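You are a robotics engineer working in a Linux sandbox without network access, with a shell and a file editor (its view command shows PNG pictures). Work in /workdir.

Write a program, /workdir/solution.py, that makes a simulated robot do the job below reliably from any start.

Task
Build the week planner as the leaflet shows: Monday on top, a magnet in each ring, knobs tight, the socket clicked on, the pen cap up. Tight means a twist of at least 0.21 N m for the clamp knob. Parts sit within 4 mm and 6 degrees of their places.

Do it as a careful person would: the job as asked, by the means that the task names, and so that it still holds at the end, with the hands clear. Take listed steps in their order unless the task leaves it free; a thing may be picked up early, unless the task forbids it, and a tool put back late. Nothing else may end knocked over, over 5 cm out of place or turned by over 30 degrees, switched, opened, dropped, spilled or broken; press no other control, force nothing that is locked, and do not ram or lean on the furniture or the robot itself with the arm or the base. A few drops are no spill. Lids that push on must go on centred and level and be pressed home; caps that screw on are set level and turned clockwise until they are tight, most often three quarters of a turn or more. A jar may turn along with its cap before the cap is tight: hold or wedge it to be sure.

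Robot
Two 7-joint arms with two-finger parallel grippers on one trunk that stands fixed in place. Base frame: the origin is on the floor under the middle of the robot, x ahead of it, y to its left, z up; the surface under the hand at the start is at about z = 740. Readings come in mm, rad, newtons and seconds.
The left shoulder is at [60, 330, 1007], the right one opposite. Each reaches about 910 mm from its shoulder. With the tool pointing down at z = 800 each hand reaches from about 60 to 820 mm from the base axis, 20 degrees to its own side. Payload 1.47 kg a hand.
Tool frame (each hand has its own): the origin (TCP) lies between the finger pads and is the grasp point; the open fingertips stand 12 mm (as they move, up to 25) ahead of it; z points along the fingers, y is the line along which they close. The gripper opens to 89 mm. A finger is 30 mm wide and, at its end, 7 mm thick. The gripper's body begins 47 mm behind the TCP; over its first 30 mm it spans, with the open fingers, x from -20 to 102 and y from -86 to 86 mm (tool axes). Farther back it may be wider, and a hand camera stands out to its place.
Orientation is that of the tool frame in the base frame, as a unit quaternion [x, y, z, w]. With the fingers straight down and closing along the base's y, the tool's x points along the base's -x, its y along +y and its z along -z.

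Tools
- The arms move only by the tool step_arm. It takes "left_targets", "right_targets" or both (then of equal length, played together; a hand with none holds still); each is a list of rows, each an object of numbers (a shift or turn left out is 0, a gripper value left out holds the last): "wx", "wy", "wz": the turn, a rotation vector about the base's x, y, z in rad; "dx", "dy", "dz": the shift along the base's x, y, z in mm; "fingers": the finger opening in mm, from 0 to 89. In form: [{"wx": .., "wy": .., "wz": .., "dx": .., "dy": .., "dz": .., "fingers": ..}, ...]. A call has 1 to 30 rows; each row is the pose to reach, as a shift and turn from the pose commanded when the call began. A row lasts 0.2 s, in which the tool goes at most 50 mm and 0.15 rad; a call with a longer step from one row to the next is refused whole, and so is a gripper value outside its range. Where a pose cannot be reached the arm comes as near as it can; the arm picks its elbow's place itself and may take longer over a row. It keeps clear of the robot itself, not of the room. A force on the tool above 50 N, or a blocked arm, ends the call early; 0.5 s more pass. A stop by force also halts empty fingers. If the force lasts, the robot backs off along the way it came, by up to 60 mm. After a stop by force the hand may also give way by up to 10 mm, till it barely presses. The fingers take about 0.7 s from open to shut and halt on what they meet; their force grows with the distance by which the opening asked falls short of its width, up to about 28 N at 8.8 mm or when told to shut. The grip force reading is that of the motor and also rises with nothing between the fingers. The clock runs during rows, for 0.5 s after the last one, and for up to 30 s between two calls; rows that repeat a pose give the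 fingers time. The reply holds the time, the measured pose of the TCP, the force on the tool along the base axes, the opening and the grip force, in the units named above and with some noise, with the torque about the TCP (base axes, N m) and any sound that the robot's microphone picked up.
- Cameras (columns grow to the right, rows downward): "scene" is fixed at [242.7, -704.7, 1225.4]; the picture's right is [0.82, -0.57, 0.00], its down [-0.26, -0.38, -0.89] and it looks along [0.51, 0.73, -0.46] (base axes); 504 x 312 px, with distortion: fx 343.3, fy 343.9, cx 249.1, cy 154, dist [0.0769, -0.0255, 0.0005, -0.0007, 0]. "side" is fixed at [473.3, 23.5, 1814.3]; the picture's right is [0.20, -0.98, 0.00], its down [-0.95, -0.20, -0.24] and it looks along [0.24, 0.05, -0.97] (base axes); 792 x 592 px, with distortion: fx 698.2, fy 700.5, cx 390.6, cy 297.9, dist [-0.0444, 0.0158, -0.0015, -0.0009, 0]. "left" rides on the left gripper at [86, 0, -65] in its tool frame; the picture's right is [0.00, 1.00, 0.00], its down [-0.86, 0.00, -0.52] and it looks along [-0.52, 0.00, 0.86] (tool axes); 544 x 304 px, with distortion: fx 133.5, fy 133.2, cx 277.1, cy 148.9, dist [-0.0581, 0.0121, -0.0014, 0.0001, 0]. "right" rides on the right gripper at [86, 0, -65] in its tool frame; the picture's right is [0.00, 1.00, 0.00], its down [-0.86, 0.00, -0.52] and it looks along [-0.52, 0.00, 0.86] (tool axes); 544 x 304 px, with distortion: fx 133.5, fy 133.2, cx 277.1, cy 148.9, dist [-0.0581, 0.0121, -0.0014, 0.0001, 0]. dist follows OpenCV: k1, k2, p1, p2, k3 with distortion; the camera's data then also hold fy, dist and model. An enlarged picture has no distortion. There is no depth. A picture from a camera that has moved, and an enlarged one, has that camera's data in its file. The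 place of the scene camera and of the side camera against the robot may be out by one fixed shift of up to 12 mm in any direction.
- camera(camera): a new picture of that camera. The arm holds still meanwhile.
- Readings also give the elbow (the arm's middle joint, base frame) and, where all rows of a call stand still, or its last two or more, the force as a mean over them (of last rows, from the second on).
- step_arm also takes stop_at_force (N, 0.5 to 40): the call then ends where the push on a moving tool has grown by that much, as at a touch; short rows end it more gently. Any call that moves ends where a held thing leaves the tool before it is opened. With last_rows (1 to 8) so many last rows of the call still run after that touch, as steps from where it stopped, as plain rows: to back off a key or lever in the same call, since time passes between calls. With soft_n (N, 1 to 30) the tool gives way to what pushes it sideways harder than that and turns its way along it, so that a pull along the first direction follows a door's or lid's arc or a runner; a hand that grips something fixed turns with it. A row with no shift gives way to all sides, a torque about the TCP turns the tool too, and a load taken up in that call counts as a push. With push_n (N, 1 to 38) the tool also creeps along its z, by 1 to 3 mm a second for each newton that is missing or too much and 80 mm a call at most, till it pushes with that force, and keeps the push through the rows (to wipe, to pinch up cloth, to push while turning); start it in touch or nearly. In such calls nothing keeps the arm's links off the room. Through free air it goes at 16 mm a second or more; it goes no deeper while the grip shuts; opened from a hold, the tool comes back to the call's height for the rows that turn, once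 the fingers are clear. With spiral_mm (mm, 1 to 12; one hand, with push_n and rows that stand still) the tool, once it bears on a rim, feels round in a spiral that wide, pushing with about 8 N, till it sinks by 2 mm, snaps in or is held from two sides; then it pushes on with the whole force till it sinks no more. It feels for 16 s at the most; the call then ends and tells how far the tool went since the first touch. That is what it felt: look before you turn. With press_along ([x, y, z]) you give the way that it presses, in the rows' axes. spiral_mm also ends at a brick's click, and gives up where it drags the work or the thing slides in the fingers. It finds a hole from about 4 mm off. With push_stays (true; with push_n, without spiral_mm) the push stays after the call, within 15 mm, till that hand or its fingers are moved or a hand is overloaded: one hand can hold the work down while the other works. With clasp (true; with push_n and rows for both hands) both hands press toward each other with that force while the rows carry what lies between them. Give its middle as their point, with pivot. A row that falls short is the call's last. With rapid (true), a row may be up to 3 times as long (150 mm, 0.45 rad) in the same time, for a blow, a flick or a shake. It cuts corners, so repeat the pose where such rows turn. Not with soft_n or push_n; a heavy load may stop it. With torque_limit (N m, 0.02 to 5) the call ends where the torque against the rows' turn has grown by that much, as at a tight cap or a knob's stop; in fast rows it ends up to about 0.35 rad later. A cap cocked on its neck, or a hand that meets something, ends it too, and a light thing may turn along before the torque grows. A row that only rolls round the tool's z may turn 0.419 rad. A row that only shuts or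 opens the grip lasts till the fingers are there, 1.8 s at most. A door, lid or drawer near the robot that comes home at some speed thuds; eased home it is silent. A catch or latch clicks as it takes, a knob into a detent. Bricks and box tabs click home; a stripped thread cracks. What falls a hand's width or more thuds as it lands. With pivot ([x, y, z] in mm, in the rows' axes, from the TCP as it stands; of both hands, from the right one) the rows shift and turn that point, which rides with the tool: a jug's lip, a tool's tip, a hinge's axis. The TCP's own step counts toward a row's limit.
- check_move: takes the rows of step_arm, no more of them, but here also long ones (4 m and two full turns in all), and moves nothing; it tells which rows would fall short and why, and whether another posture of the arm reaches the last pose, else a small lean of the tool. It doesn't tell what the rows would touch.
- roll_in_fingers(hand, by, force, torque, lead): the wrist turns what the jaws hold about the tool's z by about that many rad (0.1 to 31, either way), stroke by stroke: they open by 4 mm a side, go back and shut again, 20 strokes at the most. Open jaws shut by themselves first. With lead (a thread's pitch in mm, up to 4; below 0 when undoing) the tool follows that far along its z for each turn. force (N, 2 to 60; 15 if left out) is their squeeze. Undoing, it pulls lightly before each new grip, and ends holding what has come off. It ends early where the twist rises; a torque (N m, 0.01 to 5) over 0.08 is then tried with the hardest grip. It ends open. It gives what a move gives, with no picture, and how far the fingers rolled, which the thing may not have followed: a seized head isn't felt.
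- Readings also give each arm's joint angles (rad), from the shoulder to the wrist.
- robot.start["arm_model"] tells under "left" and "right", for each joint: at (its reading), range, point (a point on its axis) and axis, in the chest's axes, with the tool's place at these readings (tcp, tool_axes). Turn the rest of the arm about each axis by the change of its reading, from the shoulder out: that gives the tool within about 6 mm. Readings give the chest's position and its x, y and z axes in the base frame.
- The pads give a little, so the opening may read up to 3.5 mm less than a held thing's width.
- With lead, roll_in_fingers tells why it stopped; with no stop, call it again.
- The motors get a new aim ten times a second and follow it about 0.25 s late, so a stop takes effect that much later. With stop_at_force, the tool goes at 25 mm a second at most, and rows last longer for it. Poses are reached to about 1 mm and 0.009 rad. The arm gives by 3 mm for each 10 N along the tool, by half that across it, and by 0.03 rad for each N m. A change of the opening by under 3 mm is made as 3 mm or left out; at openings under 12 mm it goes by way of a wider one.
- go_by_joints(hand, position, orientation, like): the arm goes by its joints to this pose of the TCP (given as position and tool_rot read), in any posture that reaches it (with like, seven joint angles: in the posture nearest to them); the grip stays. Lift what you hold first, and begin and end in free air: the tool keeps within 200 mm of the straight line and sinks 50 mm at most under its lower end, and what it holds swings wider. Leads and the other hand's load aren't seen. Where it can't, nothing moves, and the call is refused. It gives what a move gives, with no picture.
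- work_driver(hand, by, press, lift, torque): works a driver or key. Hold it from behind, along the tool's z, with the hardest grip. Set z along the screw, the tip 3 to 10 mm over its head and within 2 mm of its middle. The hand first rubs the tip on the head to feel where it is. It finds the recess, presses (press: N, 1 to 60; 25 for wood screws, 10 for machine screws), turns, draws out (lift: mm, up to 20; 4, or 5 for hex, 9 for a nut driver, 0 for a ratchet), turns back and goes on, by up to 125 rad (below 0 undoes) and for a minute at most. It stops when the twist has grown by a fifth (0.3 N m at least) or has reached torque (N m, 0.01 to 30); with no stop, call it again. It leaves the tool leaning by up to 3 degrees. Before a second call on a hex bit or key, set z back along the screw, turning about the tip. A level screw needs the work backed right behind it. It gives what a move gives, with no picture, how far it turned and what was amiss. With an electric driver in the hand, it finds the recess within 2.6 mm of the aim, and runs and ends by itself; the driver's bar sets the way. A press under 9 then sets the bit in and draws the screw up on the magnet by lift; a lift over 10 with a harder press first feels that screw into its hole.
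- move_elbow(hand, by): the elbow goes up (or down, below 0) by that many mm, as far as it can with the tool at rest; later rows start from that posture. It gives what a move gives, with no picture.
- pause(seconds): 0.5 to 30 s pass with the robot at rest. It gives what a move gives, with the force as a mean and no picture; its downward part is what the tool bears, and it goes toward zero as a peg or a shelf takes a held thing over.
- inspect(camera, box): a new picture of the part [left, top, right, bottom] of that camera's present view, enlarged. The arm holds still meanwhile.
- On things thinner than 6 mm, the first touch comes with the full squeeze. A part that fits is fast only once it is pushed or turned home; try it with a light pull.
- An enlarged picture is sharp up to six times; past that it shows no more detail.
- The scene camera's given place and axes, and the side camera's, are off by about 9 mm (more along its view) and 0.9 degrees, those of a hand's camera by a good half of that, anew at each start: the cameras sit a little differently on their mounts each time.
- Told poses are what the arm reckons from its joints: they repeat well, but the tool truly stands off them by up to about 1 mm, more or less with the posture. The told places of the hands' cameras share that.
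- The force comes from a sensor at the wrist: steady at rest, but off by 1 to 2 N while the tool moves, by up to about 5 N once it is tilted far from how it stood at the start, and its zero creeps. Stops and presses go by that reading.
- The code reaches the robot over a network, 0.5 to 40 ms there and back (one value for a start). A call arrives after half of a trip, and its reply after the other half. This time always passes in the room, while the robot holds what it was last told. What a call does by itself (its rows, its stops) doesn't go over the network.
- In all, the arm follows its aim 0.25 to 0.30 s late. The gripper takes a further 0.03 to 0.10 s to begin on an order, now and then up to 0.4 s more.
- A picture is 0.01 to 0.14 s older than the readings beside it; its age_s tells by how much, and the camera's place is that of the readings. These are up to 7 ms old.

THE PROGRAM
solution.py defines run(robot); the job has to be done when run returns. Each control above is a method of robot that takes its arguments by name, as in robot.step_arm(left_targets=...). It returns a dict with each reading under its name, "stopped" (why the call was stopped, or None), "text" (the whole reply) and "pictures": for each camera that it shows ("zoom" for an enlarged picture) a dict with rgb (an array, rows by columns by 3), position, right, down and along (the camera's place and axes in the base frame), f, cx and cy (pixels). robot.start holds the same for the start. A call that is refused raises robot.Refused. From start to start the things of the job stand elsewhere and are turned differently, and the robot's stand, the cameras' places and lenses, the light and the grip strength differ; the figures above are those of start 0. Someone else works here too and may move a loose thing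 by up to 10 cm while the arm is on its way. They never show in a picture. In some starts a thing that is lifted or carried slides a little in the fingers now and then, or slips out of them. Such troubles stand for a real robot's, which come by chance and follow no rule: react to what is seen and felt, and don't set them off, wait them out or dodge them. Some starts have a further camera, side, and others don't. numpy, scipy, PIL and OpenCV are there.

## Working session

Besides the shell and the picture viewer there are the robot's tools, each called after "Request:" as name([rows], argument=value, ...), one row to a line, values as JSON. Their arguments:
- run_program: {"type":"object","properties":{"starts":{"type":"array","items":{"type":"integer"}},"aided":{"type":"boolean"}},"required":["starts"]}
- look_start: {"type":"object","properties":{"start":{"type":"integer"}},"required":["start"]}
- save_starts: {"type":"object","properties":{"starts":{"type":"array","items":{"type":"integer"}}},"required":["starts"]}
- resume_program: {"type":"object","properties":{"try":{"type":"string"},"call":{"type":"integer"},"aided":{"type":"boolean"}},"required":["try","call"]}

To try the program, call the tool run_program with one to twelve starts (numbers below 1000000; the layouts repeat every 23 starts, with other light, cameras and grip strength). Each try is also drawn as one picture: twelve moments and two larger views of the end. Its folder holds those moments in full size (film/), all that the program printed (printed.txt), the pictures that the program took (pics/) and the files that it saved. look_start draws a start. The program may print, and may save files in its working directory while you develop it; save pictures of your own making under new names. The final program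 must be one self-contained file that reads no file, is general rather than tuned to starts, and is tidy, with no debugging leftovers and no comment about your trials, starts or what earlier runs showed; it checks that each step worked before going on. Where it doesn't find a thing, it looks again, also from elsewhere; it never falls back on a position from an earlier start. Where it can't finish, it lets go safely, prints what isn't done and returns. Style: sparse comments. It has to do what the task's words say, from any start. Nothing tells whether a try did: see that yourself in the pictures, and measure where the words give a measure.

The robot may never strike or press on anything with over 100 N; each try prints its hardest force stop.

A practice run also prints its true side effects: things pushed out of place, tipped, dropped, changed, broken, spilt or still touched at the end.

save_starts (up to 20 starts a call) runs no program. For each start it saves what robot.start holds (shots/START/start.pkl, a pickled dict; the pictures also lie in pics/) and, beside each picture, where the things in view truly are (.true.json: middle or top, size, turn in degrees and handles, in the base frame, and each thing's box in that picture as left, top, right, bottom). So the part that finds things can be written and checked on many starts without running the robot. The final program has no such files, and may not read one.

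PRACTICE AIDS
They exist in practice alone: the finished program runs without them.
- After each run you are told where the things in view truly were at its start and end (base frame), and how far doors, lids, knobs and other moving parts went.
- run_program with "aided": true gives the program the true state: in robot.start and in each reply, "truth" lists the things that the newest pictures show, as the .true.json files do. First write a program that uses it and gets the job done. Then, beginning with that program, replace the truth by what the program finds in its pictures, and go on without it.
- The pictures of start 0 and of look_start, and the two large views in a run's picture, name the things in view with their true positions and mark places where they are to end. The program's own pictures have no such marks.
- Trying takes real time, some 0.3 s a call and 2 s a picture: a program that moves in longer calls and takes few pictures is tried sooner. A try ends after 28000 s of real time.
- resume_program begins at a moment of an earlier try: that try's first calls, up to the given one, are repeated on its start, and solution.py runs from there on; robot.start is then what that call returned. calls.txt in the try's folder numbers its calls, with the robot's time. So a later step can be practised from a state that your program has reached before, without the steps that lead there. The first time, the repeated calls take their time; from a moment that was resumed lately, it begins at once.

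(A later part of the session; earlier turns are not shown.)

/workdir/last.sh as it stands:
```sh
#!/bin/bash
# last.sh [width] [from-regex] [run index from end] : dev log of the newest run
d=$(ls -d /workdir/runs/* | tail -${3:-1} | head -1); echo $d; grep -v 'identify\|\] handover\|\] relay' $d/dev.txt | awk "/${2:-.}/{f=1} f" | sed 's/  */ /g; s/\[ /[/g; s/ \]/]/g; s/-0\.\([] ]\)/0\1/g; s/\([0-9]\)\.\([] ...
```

View /workdir/tmp/m.png

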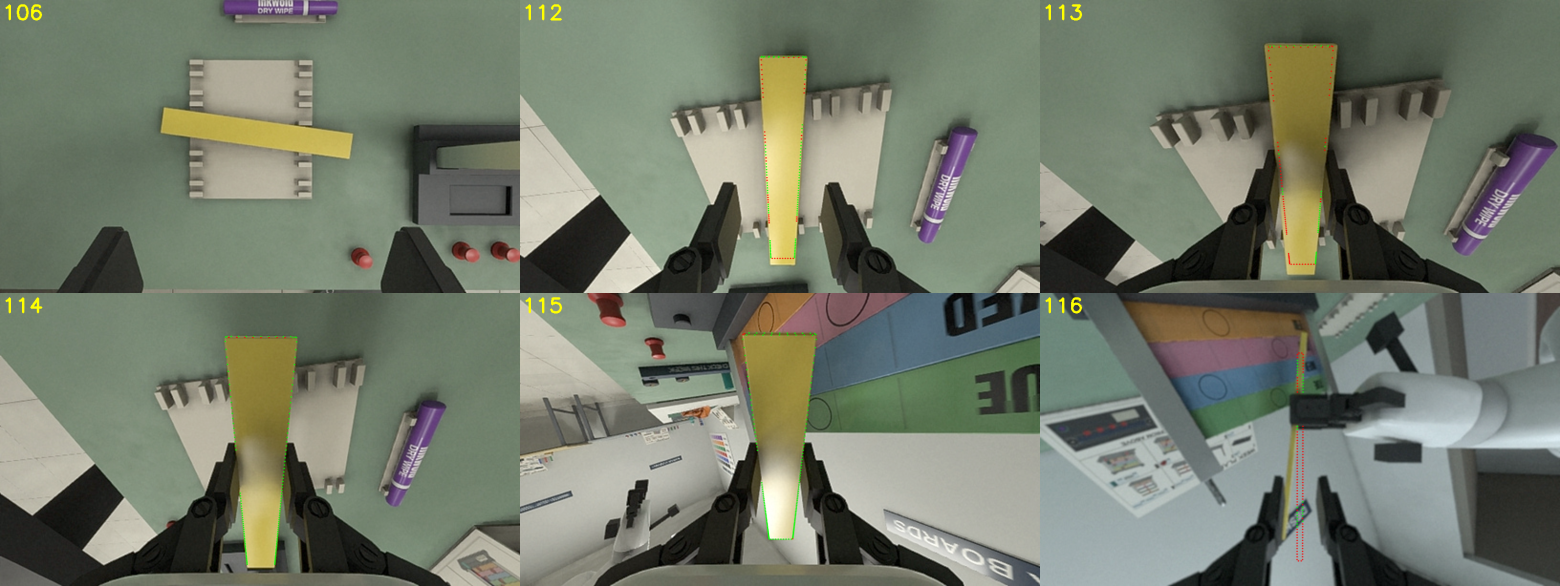

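```bash
cd /workdir && for d in runs/*; do [ -f $d/dev.txt ] && awk -v d=$(basename $d) '/TAKE/{t=$0; n++} /left the tool|slipped out/{if(!s){print d, "take#" n, substr(t,1,75); print "     ", substr($0,1,60); s=1}} s&&/found/{print "     ", substr($0,1,90); s=0}' $d/dev.txt; done | sed 's/  */ /g'; for d in runs/0[34]*; do echo -n "$(basename $d):$(grep -c TAKE $d/dev.txt) "; done; sed -n '/^class Fit/,$p' src/c_vision.py
```

```text
018_start0 take#1 [197] TAKE post right c5.9 h[ 0. -22. 104.] o42 [ 777 -162 772] z[ 0.25 
 [210] ~ step_arm stopped in row 3 (right hand): the held t
020_start1 take#4 [102] TAKE post right c3.8 h[ 0. -17. 110.] o35 [ 690 -228 769] z[-0. 0.
 [115] ~ step_arm stopped in row 3 (right hand): the held t
 [129] found 30 35 1.2 post [ 691 -228 752]
020_start1 take#9 [367] TAKE Friday strip right c5.4 h[ 4. 0. 40.] o26 [ 606 -180 780] z[-0
 [377] TROUBLE the Friday strip has slipped out
025_start0 take#4 [91] TAKE base left c3.6 h[-4. 20. 44.] o58 [717 85 785] z[ 0.04 -0.26 -0.
 [105] ~ go_by_joints stopped (left hand): the held thing l
 [119] found 32 37 0.9 base [641 43 760]
025_start0 take#15 [573] TAKE head rail right c4.6 h[ 6. 0. 33.] o42 [ 723 -297 772] z[ 0.26
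 [585] ~ go_by_joints heard: thud | stopped (right hand): t
028_start0 take#13 [517] TAKE head rail right c4.9 h[ 6. 0. 33.] o42 [ 651 -276 773] z[ 0.26
 [534] ~ go_by_joints heard: thud | stopped (right hand): t
 [549] found 83 88 1.2 head [ 680 -175 751]
029_start1 take#5 [178] TAKE Wednesday strip left c6.5 h[95. 0. 44.] o14 [748 261 783] z[ 0.
 [192] ~ step_arm stopped in row 3 (left hand): the held th
 [206] found 37 42 1.1 Wedn [753 355 755]
029_start1 take#12 [520] TAKE head rail right c4.7 h[12. 0. 30.] o35 [ 634 -279 771] z[ 0.5 
 [536] ~ go_by_joints stopped (right hand): the held thing 
 [549] found 83 88 1.3 head [ 646 -336 751]; sock [ 719 -362 764]
041_start8 take#7 [212] TAKE Friday strip left c4.6 h[-5. 0. 44.] o19 [716 360 788] z[ 0. 
 [225] ~ step_arm stopped in row 3 (left hand): the held th
 [240] found 47 52 0.9 Frid [717 355 759]
042_start0 take#21 [971] TAKE magnet right c4.8 h[-9. 0. 35.] o36 [ 694 -337 775] z[ 0.48 -0
 [984] ~ go_by_joints heard: thud | stopped (right hand): t
 [997] found 136 141 1.7 magn [ 949 -481 751]
042_start7 take#3 [72] TAKE base right c4.2 h[34. 20. 44.] o58 [703 13 784] z[ 0.11 0.23 -0
 [81] ~ step_arm stopped in row 3 (right hand): the held th
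 [97] found 26 31 1.4 base [697 51 761]
042_start7 take#12 [441] TAKE Tuesday strip left c6.8 h[100. 23. 15.] o38 [574 252 766] z[-0
 [455] ~ step_arm stopped in row 3 (left hand): the held th
 [470] found 79 84 3.4 Tues [572 353 743]; magn [537 94 772]
042_start7 take#13 [470] TAKE Tuesday strip left c6.4 h[100. 23. 15.] o50 [574 253 766] z[-0
 [483] ~ step_arm stopped in row 3 (left hand): the held th
 [497] found 87 92 3.5 Tues [573 352 743]; magn [535 -97 752]
042_start7 take#16 [570] TAKE Monday strip left c4.2 h[-4. 0. 40.] o26 [670 336 783] z[-0.07 
 [587] ~ go_by_joints stopped (left hand): the held thing l
 [601] found 106 111 1.8 Mond [673 350 747]
030_start9:10 031_start4:11 032_start4:5 033_start4:5 034_start12:23 034_start3:10 035_start12:5 036_start12:12 037_start12:0 038_start12:5 039_start12:9 041_start3:16 041_start8:14 042_start0:21 042_start7:18 class Fit:
    """The pose near a guess at which a shape's edges lie on the edges in the views.

    shots pairs the shape with each view. sigma tells how far the guess may be out: along the axes in mm,
    then about them in degrees. A seventh unknown lets the whole outline look a little fat or thin.
    """

    def __init__(self, shots, guess, sigma, colour=None, axes=np.eye(3), pivot=None):
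        self.sigma = sigma = np.maximum(np.r_[sigma, 0.2], 1e-3)
        self.pose, self.score, self.count, self.spread = guess, 0.0, 0, sigma
        pivot = placed(guess, shots[0][0].middle) if pivot is None else pivot
        total = np.zeros(7)
        for reach, slacks in ((None, (2, 1.5, 1)), (5, (2, 1, 0.7)), (3, (0.7, 0.5, 0.5))):
            traces = [Trace(shape, self.pose, view, colour, axes, pivot, sigma, reach) for shape, view in shots]
            self.traces = traces = [trace for trace in traces if trace.count]
            self.count = sum(trace.weight.sum() for trace in traces)
            if self.count < 4:
                self.score = 0.0
                return
            self.share_out()
            starts = self.search() if reach is None else [np.zeros(7)]
            move = max((self.descend(start, total, slacks) for start in starts), key=lambda r: r[0])[1]
            self.pose = shifted(turned(self.pose, turn(axes @ np.radians(move[3:6])), pivot), axes @ move[:3])
            pivot, total = pivot + axes @ move[:3], np.r_[(total + move)[:6], 0]
        self.score = sum(trace.match(move, 1.5)[1] @ trace.stake for trace in traces) / self.count

    def share_out(self):
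        """Gives more say to edges that alone fix a direction, such as the ends of a long part."""
        H = np.diag(self.sigma ** -2.0) + sum(t.rates.T @ (t.rates * t.weight[:, None]) for t in self.traces)
        levers = [np.sum(t.rates @ np.linalg.inv(H) * t.rates, 1) for t in self.traces]
        mean = sum(lever @ t.weight for lever, t in zip(levers, self.traces)) / self.count
        for lever, trace in zip(levers, self.traces):
            trace.stake = 0.5 + 0.5 * lever / mean

    def search(self):
        random = np.random.default_rng(0)
        moves = np.vstack([np.zeros(7), random.normal(size=(1500, 7)) * self.sigma * 1.2])
        slack = max(1, max(trace.reach for trace in self.traces) // 10)
        for scale in (0.3, 0.12, 0):
            votes = sum(trace.votes(moves, slack) for trace in self.traces) / self.count
            best = moves[np.argsort(0.003 * np.sum((moves / self.sigma) ** 2, 1) - votes)[:12]]
            moves = np.vstack([best, np.repeat(best, 50, 0) + random.normal(size=(600, 7)) * self.sigma * scale])
            slack = max(1, slack // 2)
        return np.vstack([best[:3], np.zeros(7)])

    def descend(self, move, total, slacks):
        for slack in np.repeat(slacks, 2):
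            H, g, support = np.diag(self.sigma ** -2.0), -total / self.sigma ** 2, 0
            for trace in self.traces:
                offsets, weights = trace.match(move, slack)
                H = H + 2 * trace.rates.T @ (trace.rates * weights[:, None])
                g = g + 2 * trace.rates.T @ (weights * offsets)
                support += weights @ trace.stake
            move = np.linalg.solve(H, g)
        self.spread = np.sqrt(np.diag(np.linalg.inv(H)))
        return support / self.count - 0.003 * np.sum(((total + move) / self.sigma) ** 2), move
```

```bash
cd /workdir && ./last.sh 170 'STEP 7' 1 | sed -n 1,34p; sed -n '/^class View/,/^class Fit/p' src/c_vision.py
```

```text
/workdir/runs/042_start7
[441] STEP 7 the Tuesday strip t 509 real 397
[441] TAKE Tuesday strip left c6.8 h[100 23 15] o38 [574 252 766] z[0 0 -1] x[0 -1 0] -> [626 16 949] z[0.52 -0.7 -0.49] x[0.7 0 0.7]
[450] see green [77] q 0.77 s 0.77 n 163 mm 0.00 d [1.32 0.84 1.24] [0.16 0 -0.99]
[454] see green [78] q 0.71 s 0.71 n 119 mm 0.00 d [0.2 1.08 1.24] [0.23 -0.01 -0.09]
[455] ~ step_arm stopped in row 3 (left hand): the held thing left the tool; the commanded pose is now the measured one
[455] TROUBLE the Tuesday strip has slipped out
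[470] found 79 84 3.4 Tues [572 353 743]; magn [537 94 772]
[470] TAKE Tuesday strip left c6.4 h[100 23 15] o50 [574 253 766] z[0 0 -1] x[0 -1 0] -> [626 16 949] z[0.52 -0.7 -0.49] x[0.7 0 0.7]
[478] see green [85] q 0.77 s 0.77 n 163 mm 0.00 d [0.84 0.39 1.14] [0.13 0.01 -0.8]
[482] see green [86] q 0.71 s 0.71 n 119 mm 0.00 d [0.09 0.7 1.17] [0.31 -0.01 -0.03]
[483] ~ step_arm stopped in row 3 (left hand): the held thing left the tool; the commanded pose is now the measured one
[483] TROUBLE the Tuesday strip has slipped out
[497] found 87 92 3.5 Tues [573 352 743]; magn [535 -97 752]
[497] TAKE Tuesday strip left c6.2 h[100 23 15] o50 [575 252 766] z[0 0 -1] x[0 -1 0] -> [626 16 949] z[0.52 -0.7 -0.49] x[0.7 0 0.7]
[503] see green [93] q 0.82 s 0.82 n 153 mm 0.00 d [2.63 0.63 1.48] [0.18 -0.01 -0.02]
[507] see green [94] q 0.69 s 0.69 n 114 mm 0.00 d [0.3 0.85 1.4] [0.39 0.02 -0.22]
[509] see green [95] q 0.67 s 0.67 n 128 mm 0.00 d [0 -0.13 0.2] [0.13 0 0.02]
[509] see green [95] q 0.68 s 0.68 n 127 mm 0.00 d [0 -0.4 0.64] [0.24 0.01 0.01]
[509] held 30.0 true[-0.3 -0.5 0.5] y-89 t90
[515] see green [96] q 0.57 s 0.57 n 120 mm 0.00 d [0.62 -0.22 -0.49] [-0.02 -0.28 0.07]
[515] see green [96] q 0.75 s 0.75 n 123 mm 0.00 d [3.06 -3.4 -2.28] [-1.43 -2 1.39]
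[515] see green [96] q 0.76 s 0.76 n 123 mm 0.00 d [-2.55 0.09 -2.7] [-0.03 0.02 0.05]
[515] TAKE Tuesday strip right c4.4 h[-7 0 38] o26 [554 -16 871] z[0.11 0.62 -0.78] x[-0.8 -0.4 -0.4] -> [646 27 908] z[0 0.5 -0.87] x[0 0.9 0.5]
[519] see green [97] q 0.68 s 0.68 n 141 mm 0.30 d [0.05 -0.62 -0.33] [-0.13 -0.1 0.14]
[523] see green [98] q 0.77 s 0.77 n 76 mm 0.30 d [-0.14 -0.25 -0.18] [-0.03 0.02 0.01]
[530] see green [99] q 0.78 s 0.78 n 76 mm 0.30 d [-0.04 -0.05 -0.03] [-0.01 0.03 0]
[530] see green [99] q 0.78 s 0.78 n 77 mm 0.30 d [0.19 -0.3 0.63] [-0.32 0.4 0.25]
[530] held 6.0 true[-0.7 0.1 0.1] y3 t62
[535] see green [100] q 0.78 s 0.78 n 76 mm 0.30 d [-0.05 0.01 0.03] [0 0.01 0.1]
[535] see green [100] q 0.78 s 0.78 n 76 mm 0.30 d [-0.05 -0.21 0.92] [-0.33 0.01 0.1]
[539] site 101 q 0.74 n 365 d [-0.55 -0.05 -1.55] [0.1 0.33 -0.1] eye [416 22 977]
[539] see green [101] q 0.90 s 0.90 n 153 mm 0.00 d [0.92 1.17 -0.26] [-0.26 -0.11 -0.01]
[539] lined True true[-0.8 -0.4 0.7] y-90 t0 base true[-0.6 -0.4 0] y-90 t0
class View:
    """An undistorted picture, with the camera's pose and the boxes that stand in its way."""

    def __init__(self, picture, pose, white):
        self.rgb, self.pose, self.white, self.blockers = picture['rgb'], pose, white, Boxes.join([])
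        self.f, self.centre = picture['f'], np.array([picture['cx'], picture['cy']])
        self.size = np.array(self.rgb.shape[1::-1])
        self.image = cv2.GaussianBlur(self.rgb.astype(np.float32), (0, 0), 0.6)
        self.tones, self.shade = {}, 1.0

    @property
    def eye(self):
        return self.pose[:3, 3]

    def project(self, points):
        local = (points - self.eye) @ self.pose[:3, :3]
        return local[..., :2] / np.maximum(local[..., 2:], 1e-3) * self.f + self.centre

    def rays(self, pixels):
        flat = (np.asarray(pixels, float) - self.centre) / self.f
        return np.concatenate([flat, np.ones_like(flat[..., :1])], -1) @ self.pose[:3, :3].T

    def on_level(self, pixels, z):
        rays = self.rays(pixels)
        return self.eye + rays * (z - self.eye[2]) / np.minimum(rays[..., 2:], -1e-3)

    def inside(self, pixels, border=3):
        return np.all((pixels >= border) & (pixels < self.size - border), -1)

    def sees(self, points):
        return self.inside(self.project(points)) & ~self.blockers.hide(points, self.eye, 0.3)

    def block(self, boxes):
        self.blockers = boxes.only(boxes.distances(self.eye[None])[:, 0] > 25)
        return self

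    def values(self, image, points):
        return sample(image, self.project(points)[None])[0]

    def tone(self, colour):
        """How well each pixel matches the named colour, from 0 to 1."""
        if colour not in self.tones:
            self.tones[colour] = colour_match(self.image / self.white, colour, self.shade)
        return self.tones[colour]


def sample(image, pixels):
    pixels = pixels.astype(np.float32)
    return cv2.remap(image, pixels[..., 0], pixels[..., 1], cv2.INTER_LINEAR, borderMode=cv2.BORDER_REPLICATE)


class Trace:
    """The edges that a view should show of a shape, and the edges that it does show across them."""

    def __init__(self, shape, T, view, colour, axes, pivot, sigma, reach=None):
        eye = placed(inverse(T), view.eye)
        sight = unit(eye - shape.points)
        a, b = np.sum(sight * shape.n1, 1), np.sum(sight * shape.n2, 1)
        outline = (a > 0) != (b > 0)
        points = placed(T, shape.points)
        index = np.nonzero(np.where(shape.smooth, outline, np.maximum(a, b) > 0.03))[0]
        index = index[view.sees(points[index])]
        index = index[~hidden(shape.points[index], eye, shape.solids, -0.25)]
        index = index[::1 + len(index) // 600]
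        self.count = len(index)
        if not self.count:
            return
        points, R = points[index], T[:3, :3]
        self.pixels = pixels = view.project(points)
        along = view.project(points + 0.1 * shape.tangents[index] @ R.T) - pixels
        self.weight = np.minimum(np.linalg.norm(along, axis=1) * 10 * shape.spacing / 2.5, 1)
        along = unit(along)
        across = np.c_[-along[:, 1], along[:, 0]]
        outward = view.project(points + 0.1 * (shape.n1 + shape.n2)[index] @ R.T) - pixels
        across *= np.where(np.sum(outward * across, 1) < 0, -1, 1)[:, None]
        motions = [np.broadcast_to(axis, points.shape) for axis in axes.T]
        motions += [np.cross(axis, points - pivot) * np.pi / 180 for axis in axes.T]
        rates = [np.sum((view.project(points + 0.01 * m) - pixels) * across, 1) * 100 for m in motions]
        self.rates = np.stack(rates + [outline[index] * view.f / ((points - view.eye) @ view.pose[:3, 2])], 1)
        if reach is None:
            reach = np.clip(3 * np.percentile(np.linalg.norm(self.rates * sigma, axis=1), 90), 4, 60)
        self.reach = reach = int(np.ceil(reach))
        steps = np.arange(-reach - 1, reach + 1.1, 0.5)
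        grid = pixels[:, None] + steps[:, None] * across[:, None]
        profile = sum(sample(view.image, grid + k * along[:, None]) for k in (-1.5, 0, 1.5)) / 3
        faint = 0.03 * np.linalg.norm(profile[:, 2:-2], axis=2) + 2.5
        slope = np.linalg.norm(profile[:, 2:] - profile[:, :-2], axis=2)
        left, middle, right = slope[:, :-2], slope[:, 1:-1], slope[:, 2:]
        self.offsets = steps[2:-2] + 0.25 * (left - right) / np.minimum(left - 2 * middle + right, -1e-6)
        self.peaks = ((middle >= left) & (middle > right)) * middle ** 2 / (middle ** 2 + faint ** 2)
        if colour:
            grid, doubt = grid[:, 2:-2], 0.25 if colour == 'light' else 0.5
            inner, outer = (sample(view.tone(colour), grid + k * across[:, None]) for k in (-2, 2))
            self.peaks *= np.where(outline[index, None], (0.15 + 0.85 * inner) * (1 - doubt * outer),
                                   0.15 + 0.55 * np.maximum(inner, outer))

    def votes(self, moves, slack):
        spread = maximum_filter1d(self.peaks, 1 + 4 * int(slack), axis=1)
        spread = cv2.blur(spread, (1 + 2 * int(slack), 1)) * (self.weight * self.stake)[:, None]
        column = np.clip(np.rint((moves @ self.rates.T + self.reach) * 2), 0, 4 * self.reach).astype(int)
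        return spread[np.arange(self.count), column].sum(1)

    def match(self, move, slack):
        error = self.offsets - (self.rates @ move)[:, None]
        strength = self.peaks / (1 + (error / slack) ** 2) ** 2
        rows, best = np.arange(self.count), strength.argmax(1)
        return self.offsets[rows, best], strength[rows, best] * self.weight


class Fit:
```

```bash
cd /workdir && ./last.sh 150 'STEP 13' 2 | sed -n 2,46p | grep -v TAKE; sed -n '/def follow/,/^def effort/p' src/b_arm.py | head -60; grep -n -A8 'def between' src/a_geometry.py
```

```text
[702] STEP 13 the Monday magnet t 1106 real 1009
[708] see magnet [108] q 0.59 s 0.59 n 140 mm 0.30 d [0.16 -0.4 -0.11] [0.05 0.02 -0.17]
[712] see magnet [109] q 0.31 s 0.31 n 96 mm 0.30 d [-0.08 0.03 -0.25] [0.01 0.07 0]
[714] see magnet [110] q 0.41 s 0.41 n 96 mm 0.30 d [-0.12 0.01 -0.2] [0.03 0.13 0]
[714] see magnet [110] q 0.43 s 0.43 n 96 mm 0.30 d [-0.28 0.04 -0.47] [0.04 0.21 0]
[714] held 15.2 true[0.6 -0.3 -0.9] y-83 t0
[717] see magnet [111] q 0.31 s 0.31 n 96 mm 0.30 d [-0.05 0.01 0.28] [0 0.03 0.01]
[717] see magnet [111] q 0.32 s 0.32 n 96 mm 0.30 d [0.35 0.02 0.5] [0 0.29 0.01]
[718] site 112 q 0.79 n 490 d [0.32 0.76 0.57] [-0.09 -0.23 -0.05] eye [493 -1 853]
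[755] press_on T9.0 f2.8 T3.0 f2.4 T2.2 [1.2 -0.5 5.6] [-2.4 -0.3 0.1]
[757] site 113 q 0.76 n 422 d [0.7 0.79 0.38] [-0.08 0.01 0.14] eye [530 -1 859]
[757] see magnet [113] q 0.45 s 0.45 n 136 mm 0.30 d [-0.17 -1.01 3.3] [0 0 -0.09]
[805] press_on T0.7 f1.9 T2.7 T2.6 T2.3 f2.2 T3.0 f2.1 T2.0 [3.5 -0.2 5.1] [-1.4 0.3 -0.3]
[807] site 114 q 0.75 n 431 d [0.95 1.04 0.53] [-0.13 0.17 0.13] eye [532 -2 859]
[807] see magnet [114] q 0.45 s 0.45 n 135 mm 0.30 d [-0.12 -1.13 2.42] [0 -0.06 -0.13]
[808] MAGNET [-11.9 -1 3] tilt 90 yaw 90
[808] STEP 14 the Tuesday magnet t 1199 real 1132
[813] see magnet [115] q 0.62 s 0.62 n 158 mm 0.30 d [0.28 -0.6 -0.17] [0.05 -0.1 -0.27]
[817] see magnet [116] q 0.38 s 0.38 n 102 mm 0.30 d [-0.09 0.03 0.03] [-0.01 0.02 0]
[819] see magnet [117] q 0.36 s 0.36 n 102 mm 0.30 d [0.02 -0.03 0.01] [-0.02 -0.01 0]
[819] see magnet [117] q 0.36 s 0.36 n 102 mm 0.30 d [0.02 -0.02 0.02] [-0.01 -0.02 0]
[819] held 15.2 true[-0.1 0.3 0] y-91 t0
[824] see magnet [118] q 0.32 s 0.32 n 102 mm 0.30 d [0.04 -0.01 0.09] [0 -0.06 -0.02]
[824] see magnet [118] q 0.32 s 0.32 n 102 mm 0.30 d [0.09 -0.02 0.16] [0 -0.2 -0.02]
[825] site 119 q 0.74 n 578 d [0.9 0.88 0.68] [0.05 -0.03 0.3] eye [512 35 801]
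[862] press_on T10.1 f2.9 T2.6 f3.5 T3.8 [1.7 -0.5 5.1] [-2.3 -0.6 -0.1]
[864] site 120 q 0.76 n 409 d [0.48 0.99 0.5] [-0.02 -0.37 0.24] eye [549 35 807]
[864] see magnet [120] q 0.37 s 0.37 n 149 mm 0.30 d [-0.1 -0.97 -0.27] [0 0.04 -0.02]
[865] MAGNET [-11 -0.5 -0.1] tilt 90 yaw 90
[865] STEP 15 the Wednesday magnet t 1249 real 1177
[870] see magnet [121] q 0.59 s 0.59 n 140 mm 0.30 d [-0.3 0.22 0.27] [0.01 0.02 -0.07]
[874] see magnet [122] q 0.49 s 0.49 n 96 mm 0.30 d [0.2 -0.24 -0.22] [0.12 0.15 0.01]
[876] see magnet [123] q 0.44 s 0.44 n 96 mm 0.30 d [-0.02 0.05 -0.13] [0.01 0.02 0]
[876] see magnet [123] q 0.44 s 0.44 n 96 mm 0.30 d [-0.17 0.19 -0.47] [0 0.02 0]
[876] held 15.2 true[0.4 -0.8 0.3] y-92 t0
[880] see magnet [124] q 0.38 s 0.38 n 96 mm 0.30 d [-0.6 -0.01 0.38] [0 0.14 -0.01]
[880] see magnet [124] q 0.37 s 0.37 n 96 mm 0.30 d [-1.13 0 0.08] [0 0.4 -0.01]
[881] site 125 q 0.83 n 464 d [1.14 0.63 0.45] [-0.09 -0.22 0.34] eye [493 -37 793]
[920] press_on T10.3 f2.5 T3.3 f2.3 T2.3 [2.7 0.1 5.1] [-2.3 0 0.1]
[922] site 126 q 0.79 n 426 d [0.98 0.49 0.38] [-0.12 -0.39 0.24] eye [532 -38 799]
[922] see magnet [126] q 0.51 s 0.51 n 134 mm 0.30 d [-0.1 -0.59 2.22] [0 0.05 -0.03]
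[923] MAGNET [-10.7 -1 2] tilt 90 yaw 90
    def follow(self, q, poses):
        """Where rows of postures get to when the tool runs through the poses; and whether they manage."""
        q, good, trail = np.array(q), np.ones(len(q), bool), []
        for goal in poses:
            for _ in range(3):
                T, J = self.jacobians(q)
                error = np.c_[(goal[:3, 3] - T[:, :3, 3]) / 300,
                              turn_vector(goal[:3, :3] @ T[:, :3, :3].transpose(0, 2, 1))]
                Jt = J.transpose(0, 2, 1)
                q = q + (Jt @ np.linalg.solve(J @ Jt + 2e-4 * np.eye(6), error[..., None]))[..., 0]
            good &= (np.linalg.norm(error, axis=1) < 0.004) & (self.margins(q) > 0.005)
            trail.append(q)
        return np.stack(trail, 1), good

    def discomfort(self, q):
        elbow = self.forward(q)[1][:, 3] - self.points[1]
        inward = -elbow[:, 1] * np.sign(self.points[1, 1])
        return (0.25 / (self.agility(q) + 0.01) + 0.15 / (self.margins(q).clip(0) + 0.08)
                + (np.maximum(120 - elbow[:, 2], 0) / 120) ** 2 + (np.maximum(inward - 60, 0) / 110) ** 2
                + 0.3 * np.maximum(np.abs(q[:, 0]) - 1.2, 0) + 0.3 * np.maximum(np.abs(q[:, 2]) - 1.5, 0))


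def between(A, B, step=25.0, degrees=6.0):
    """Evenly spaced poses on the straight way from A, ending with B."""
    shift, twist = B[:3, 3] - A[:3, 3], turn_vector(B[:3, :3] @ A[:3, :3].T)
    count = int(np.ceil(max(np.linalg.norm(shift) / step, np.degrees(np.linalg.norm(twist)) / degrees, 1e-6)))
    return [frame(A[:3, 3] + s * shift, turn(s * twist) @ A[:3, :3]) for s in np.arange(1, count + 1) / count]
```

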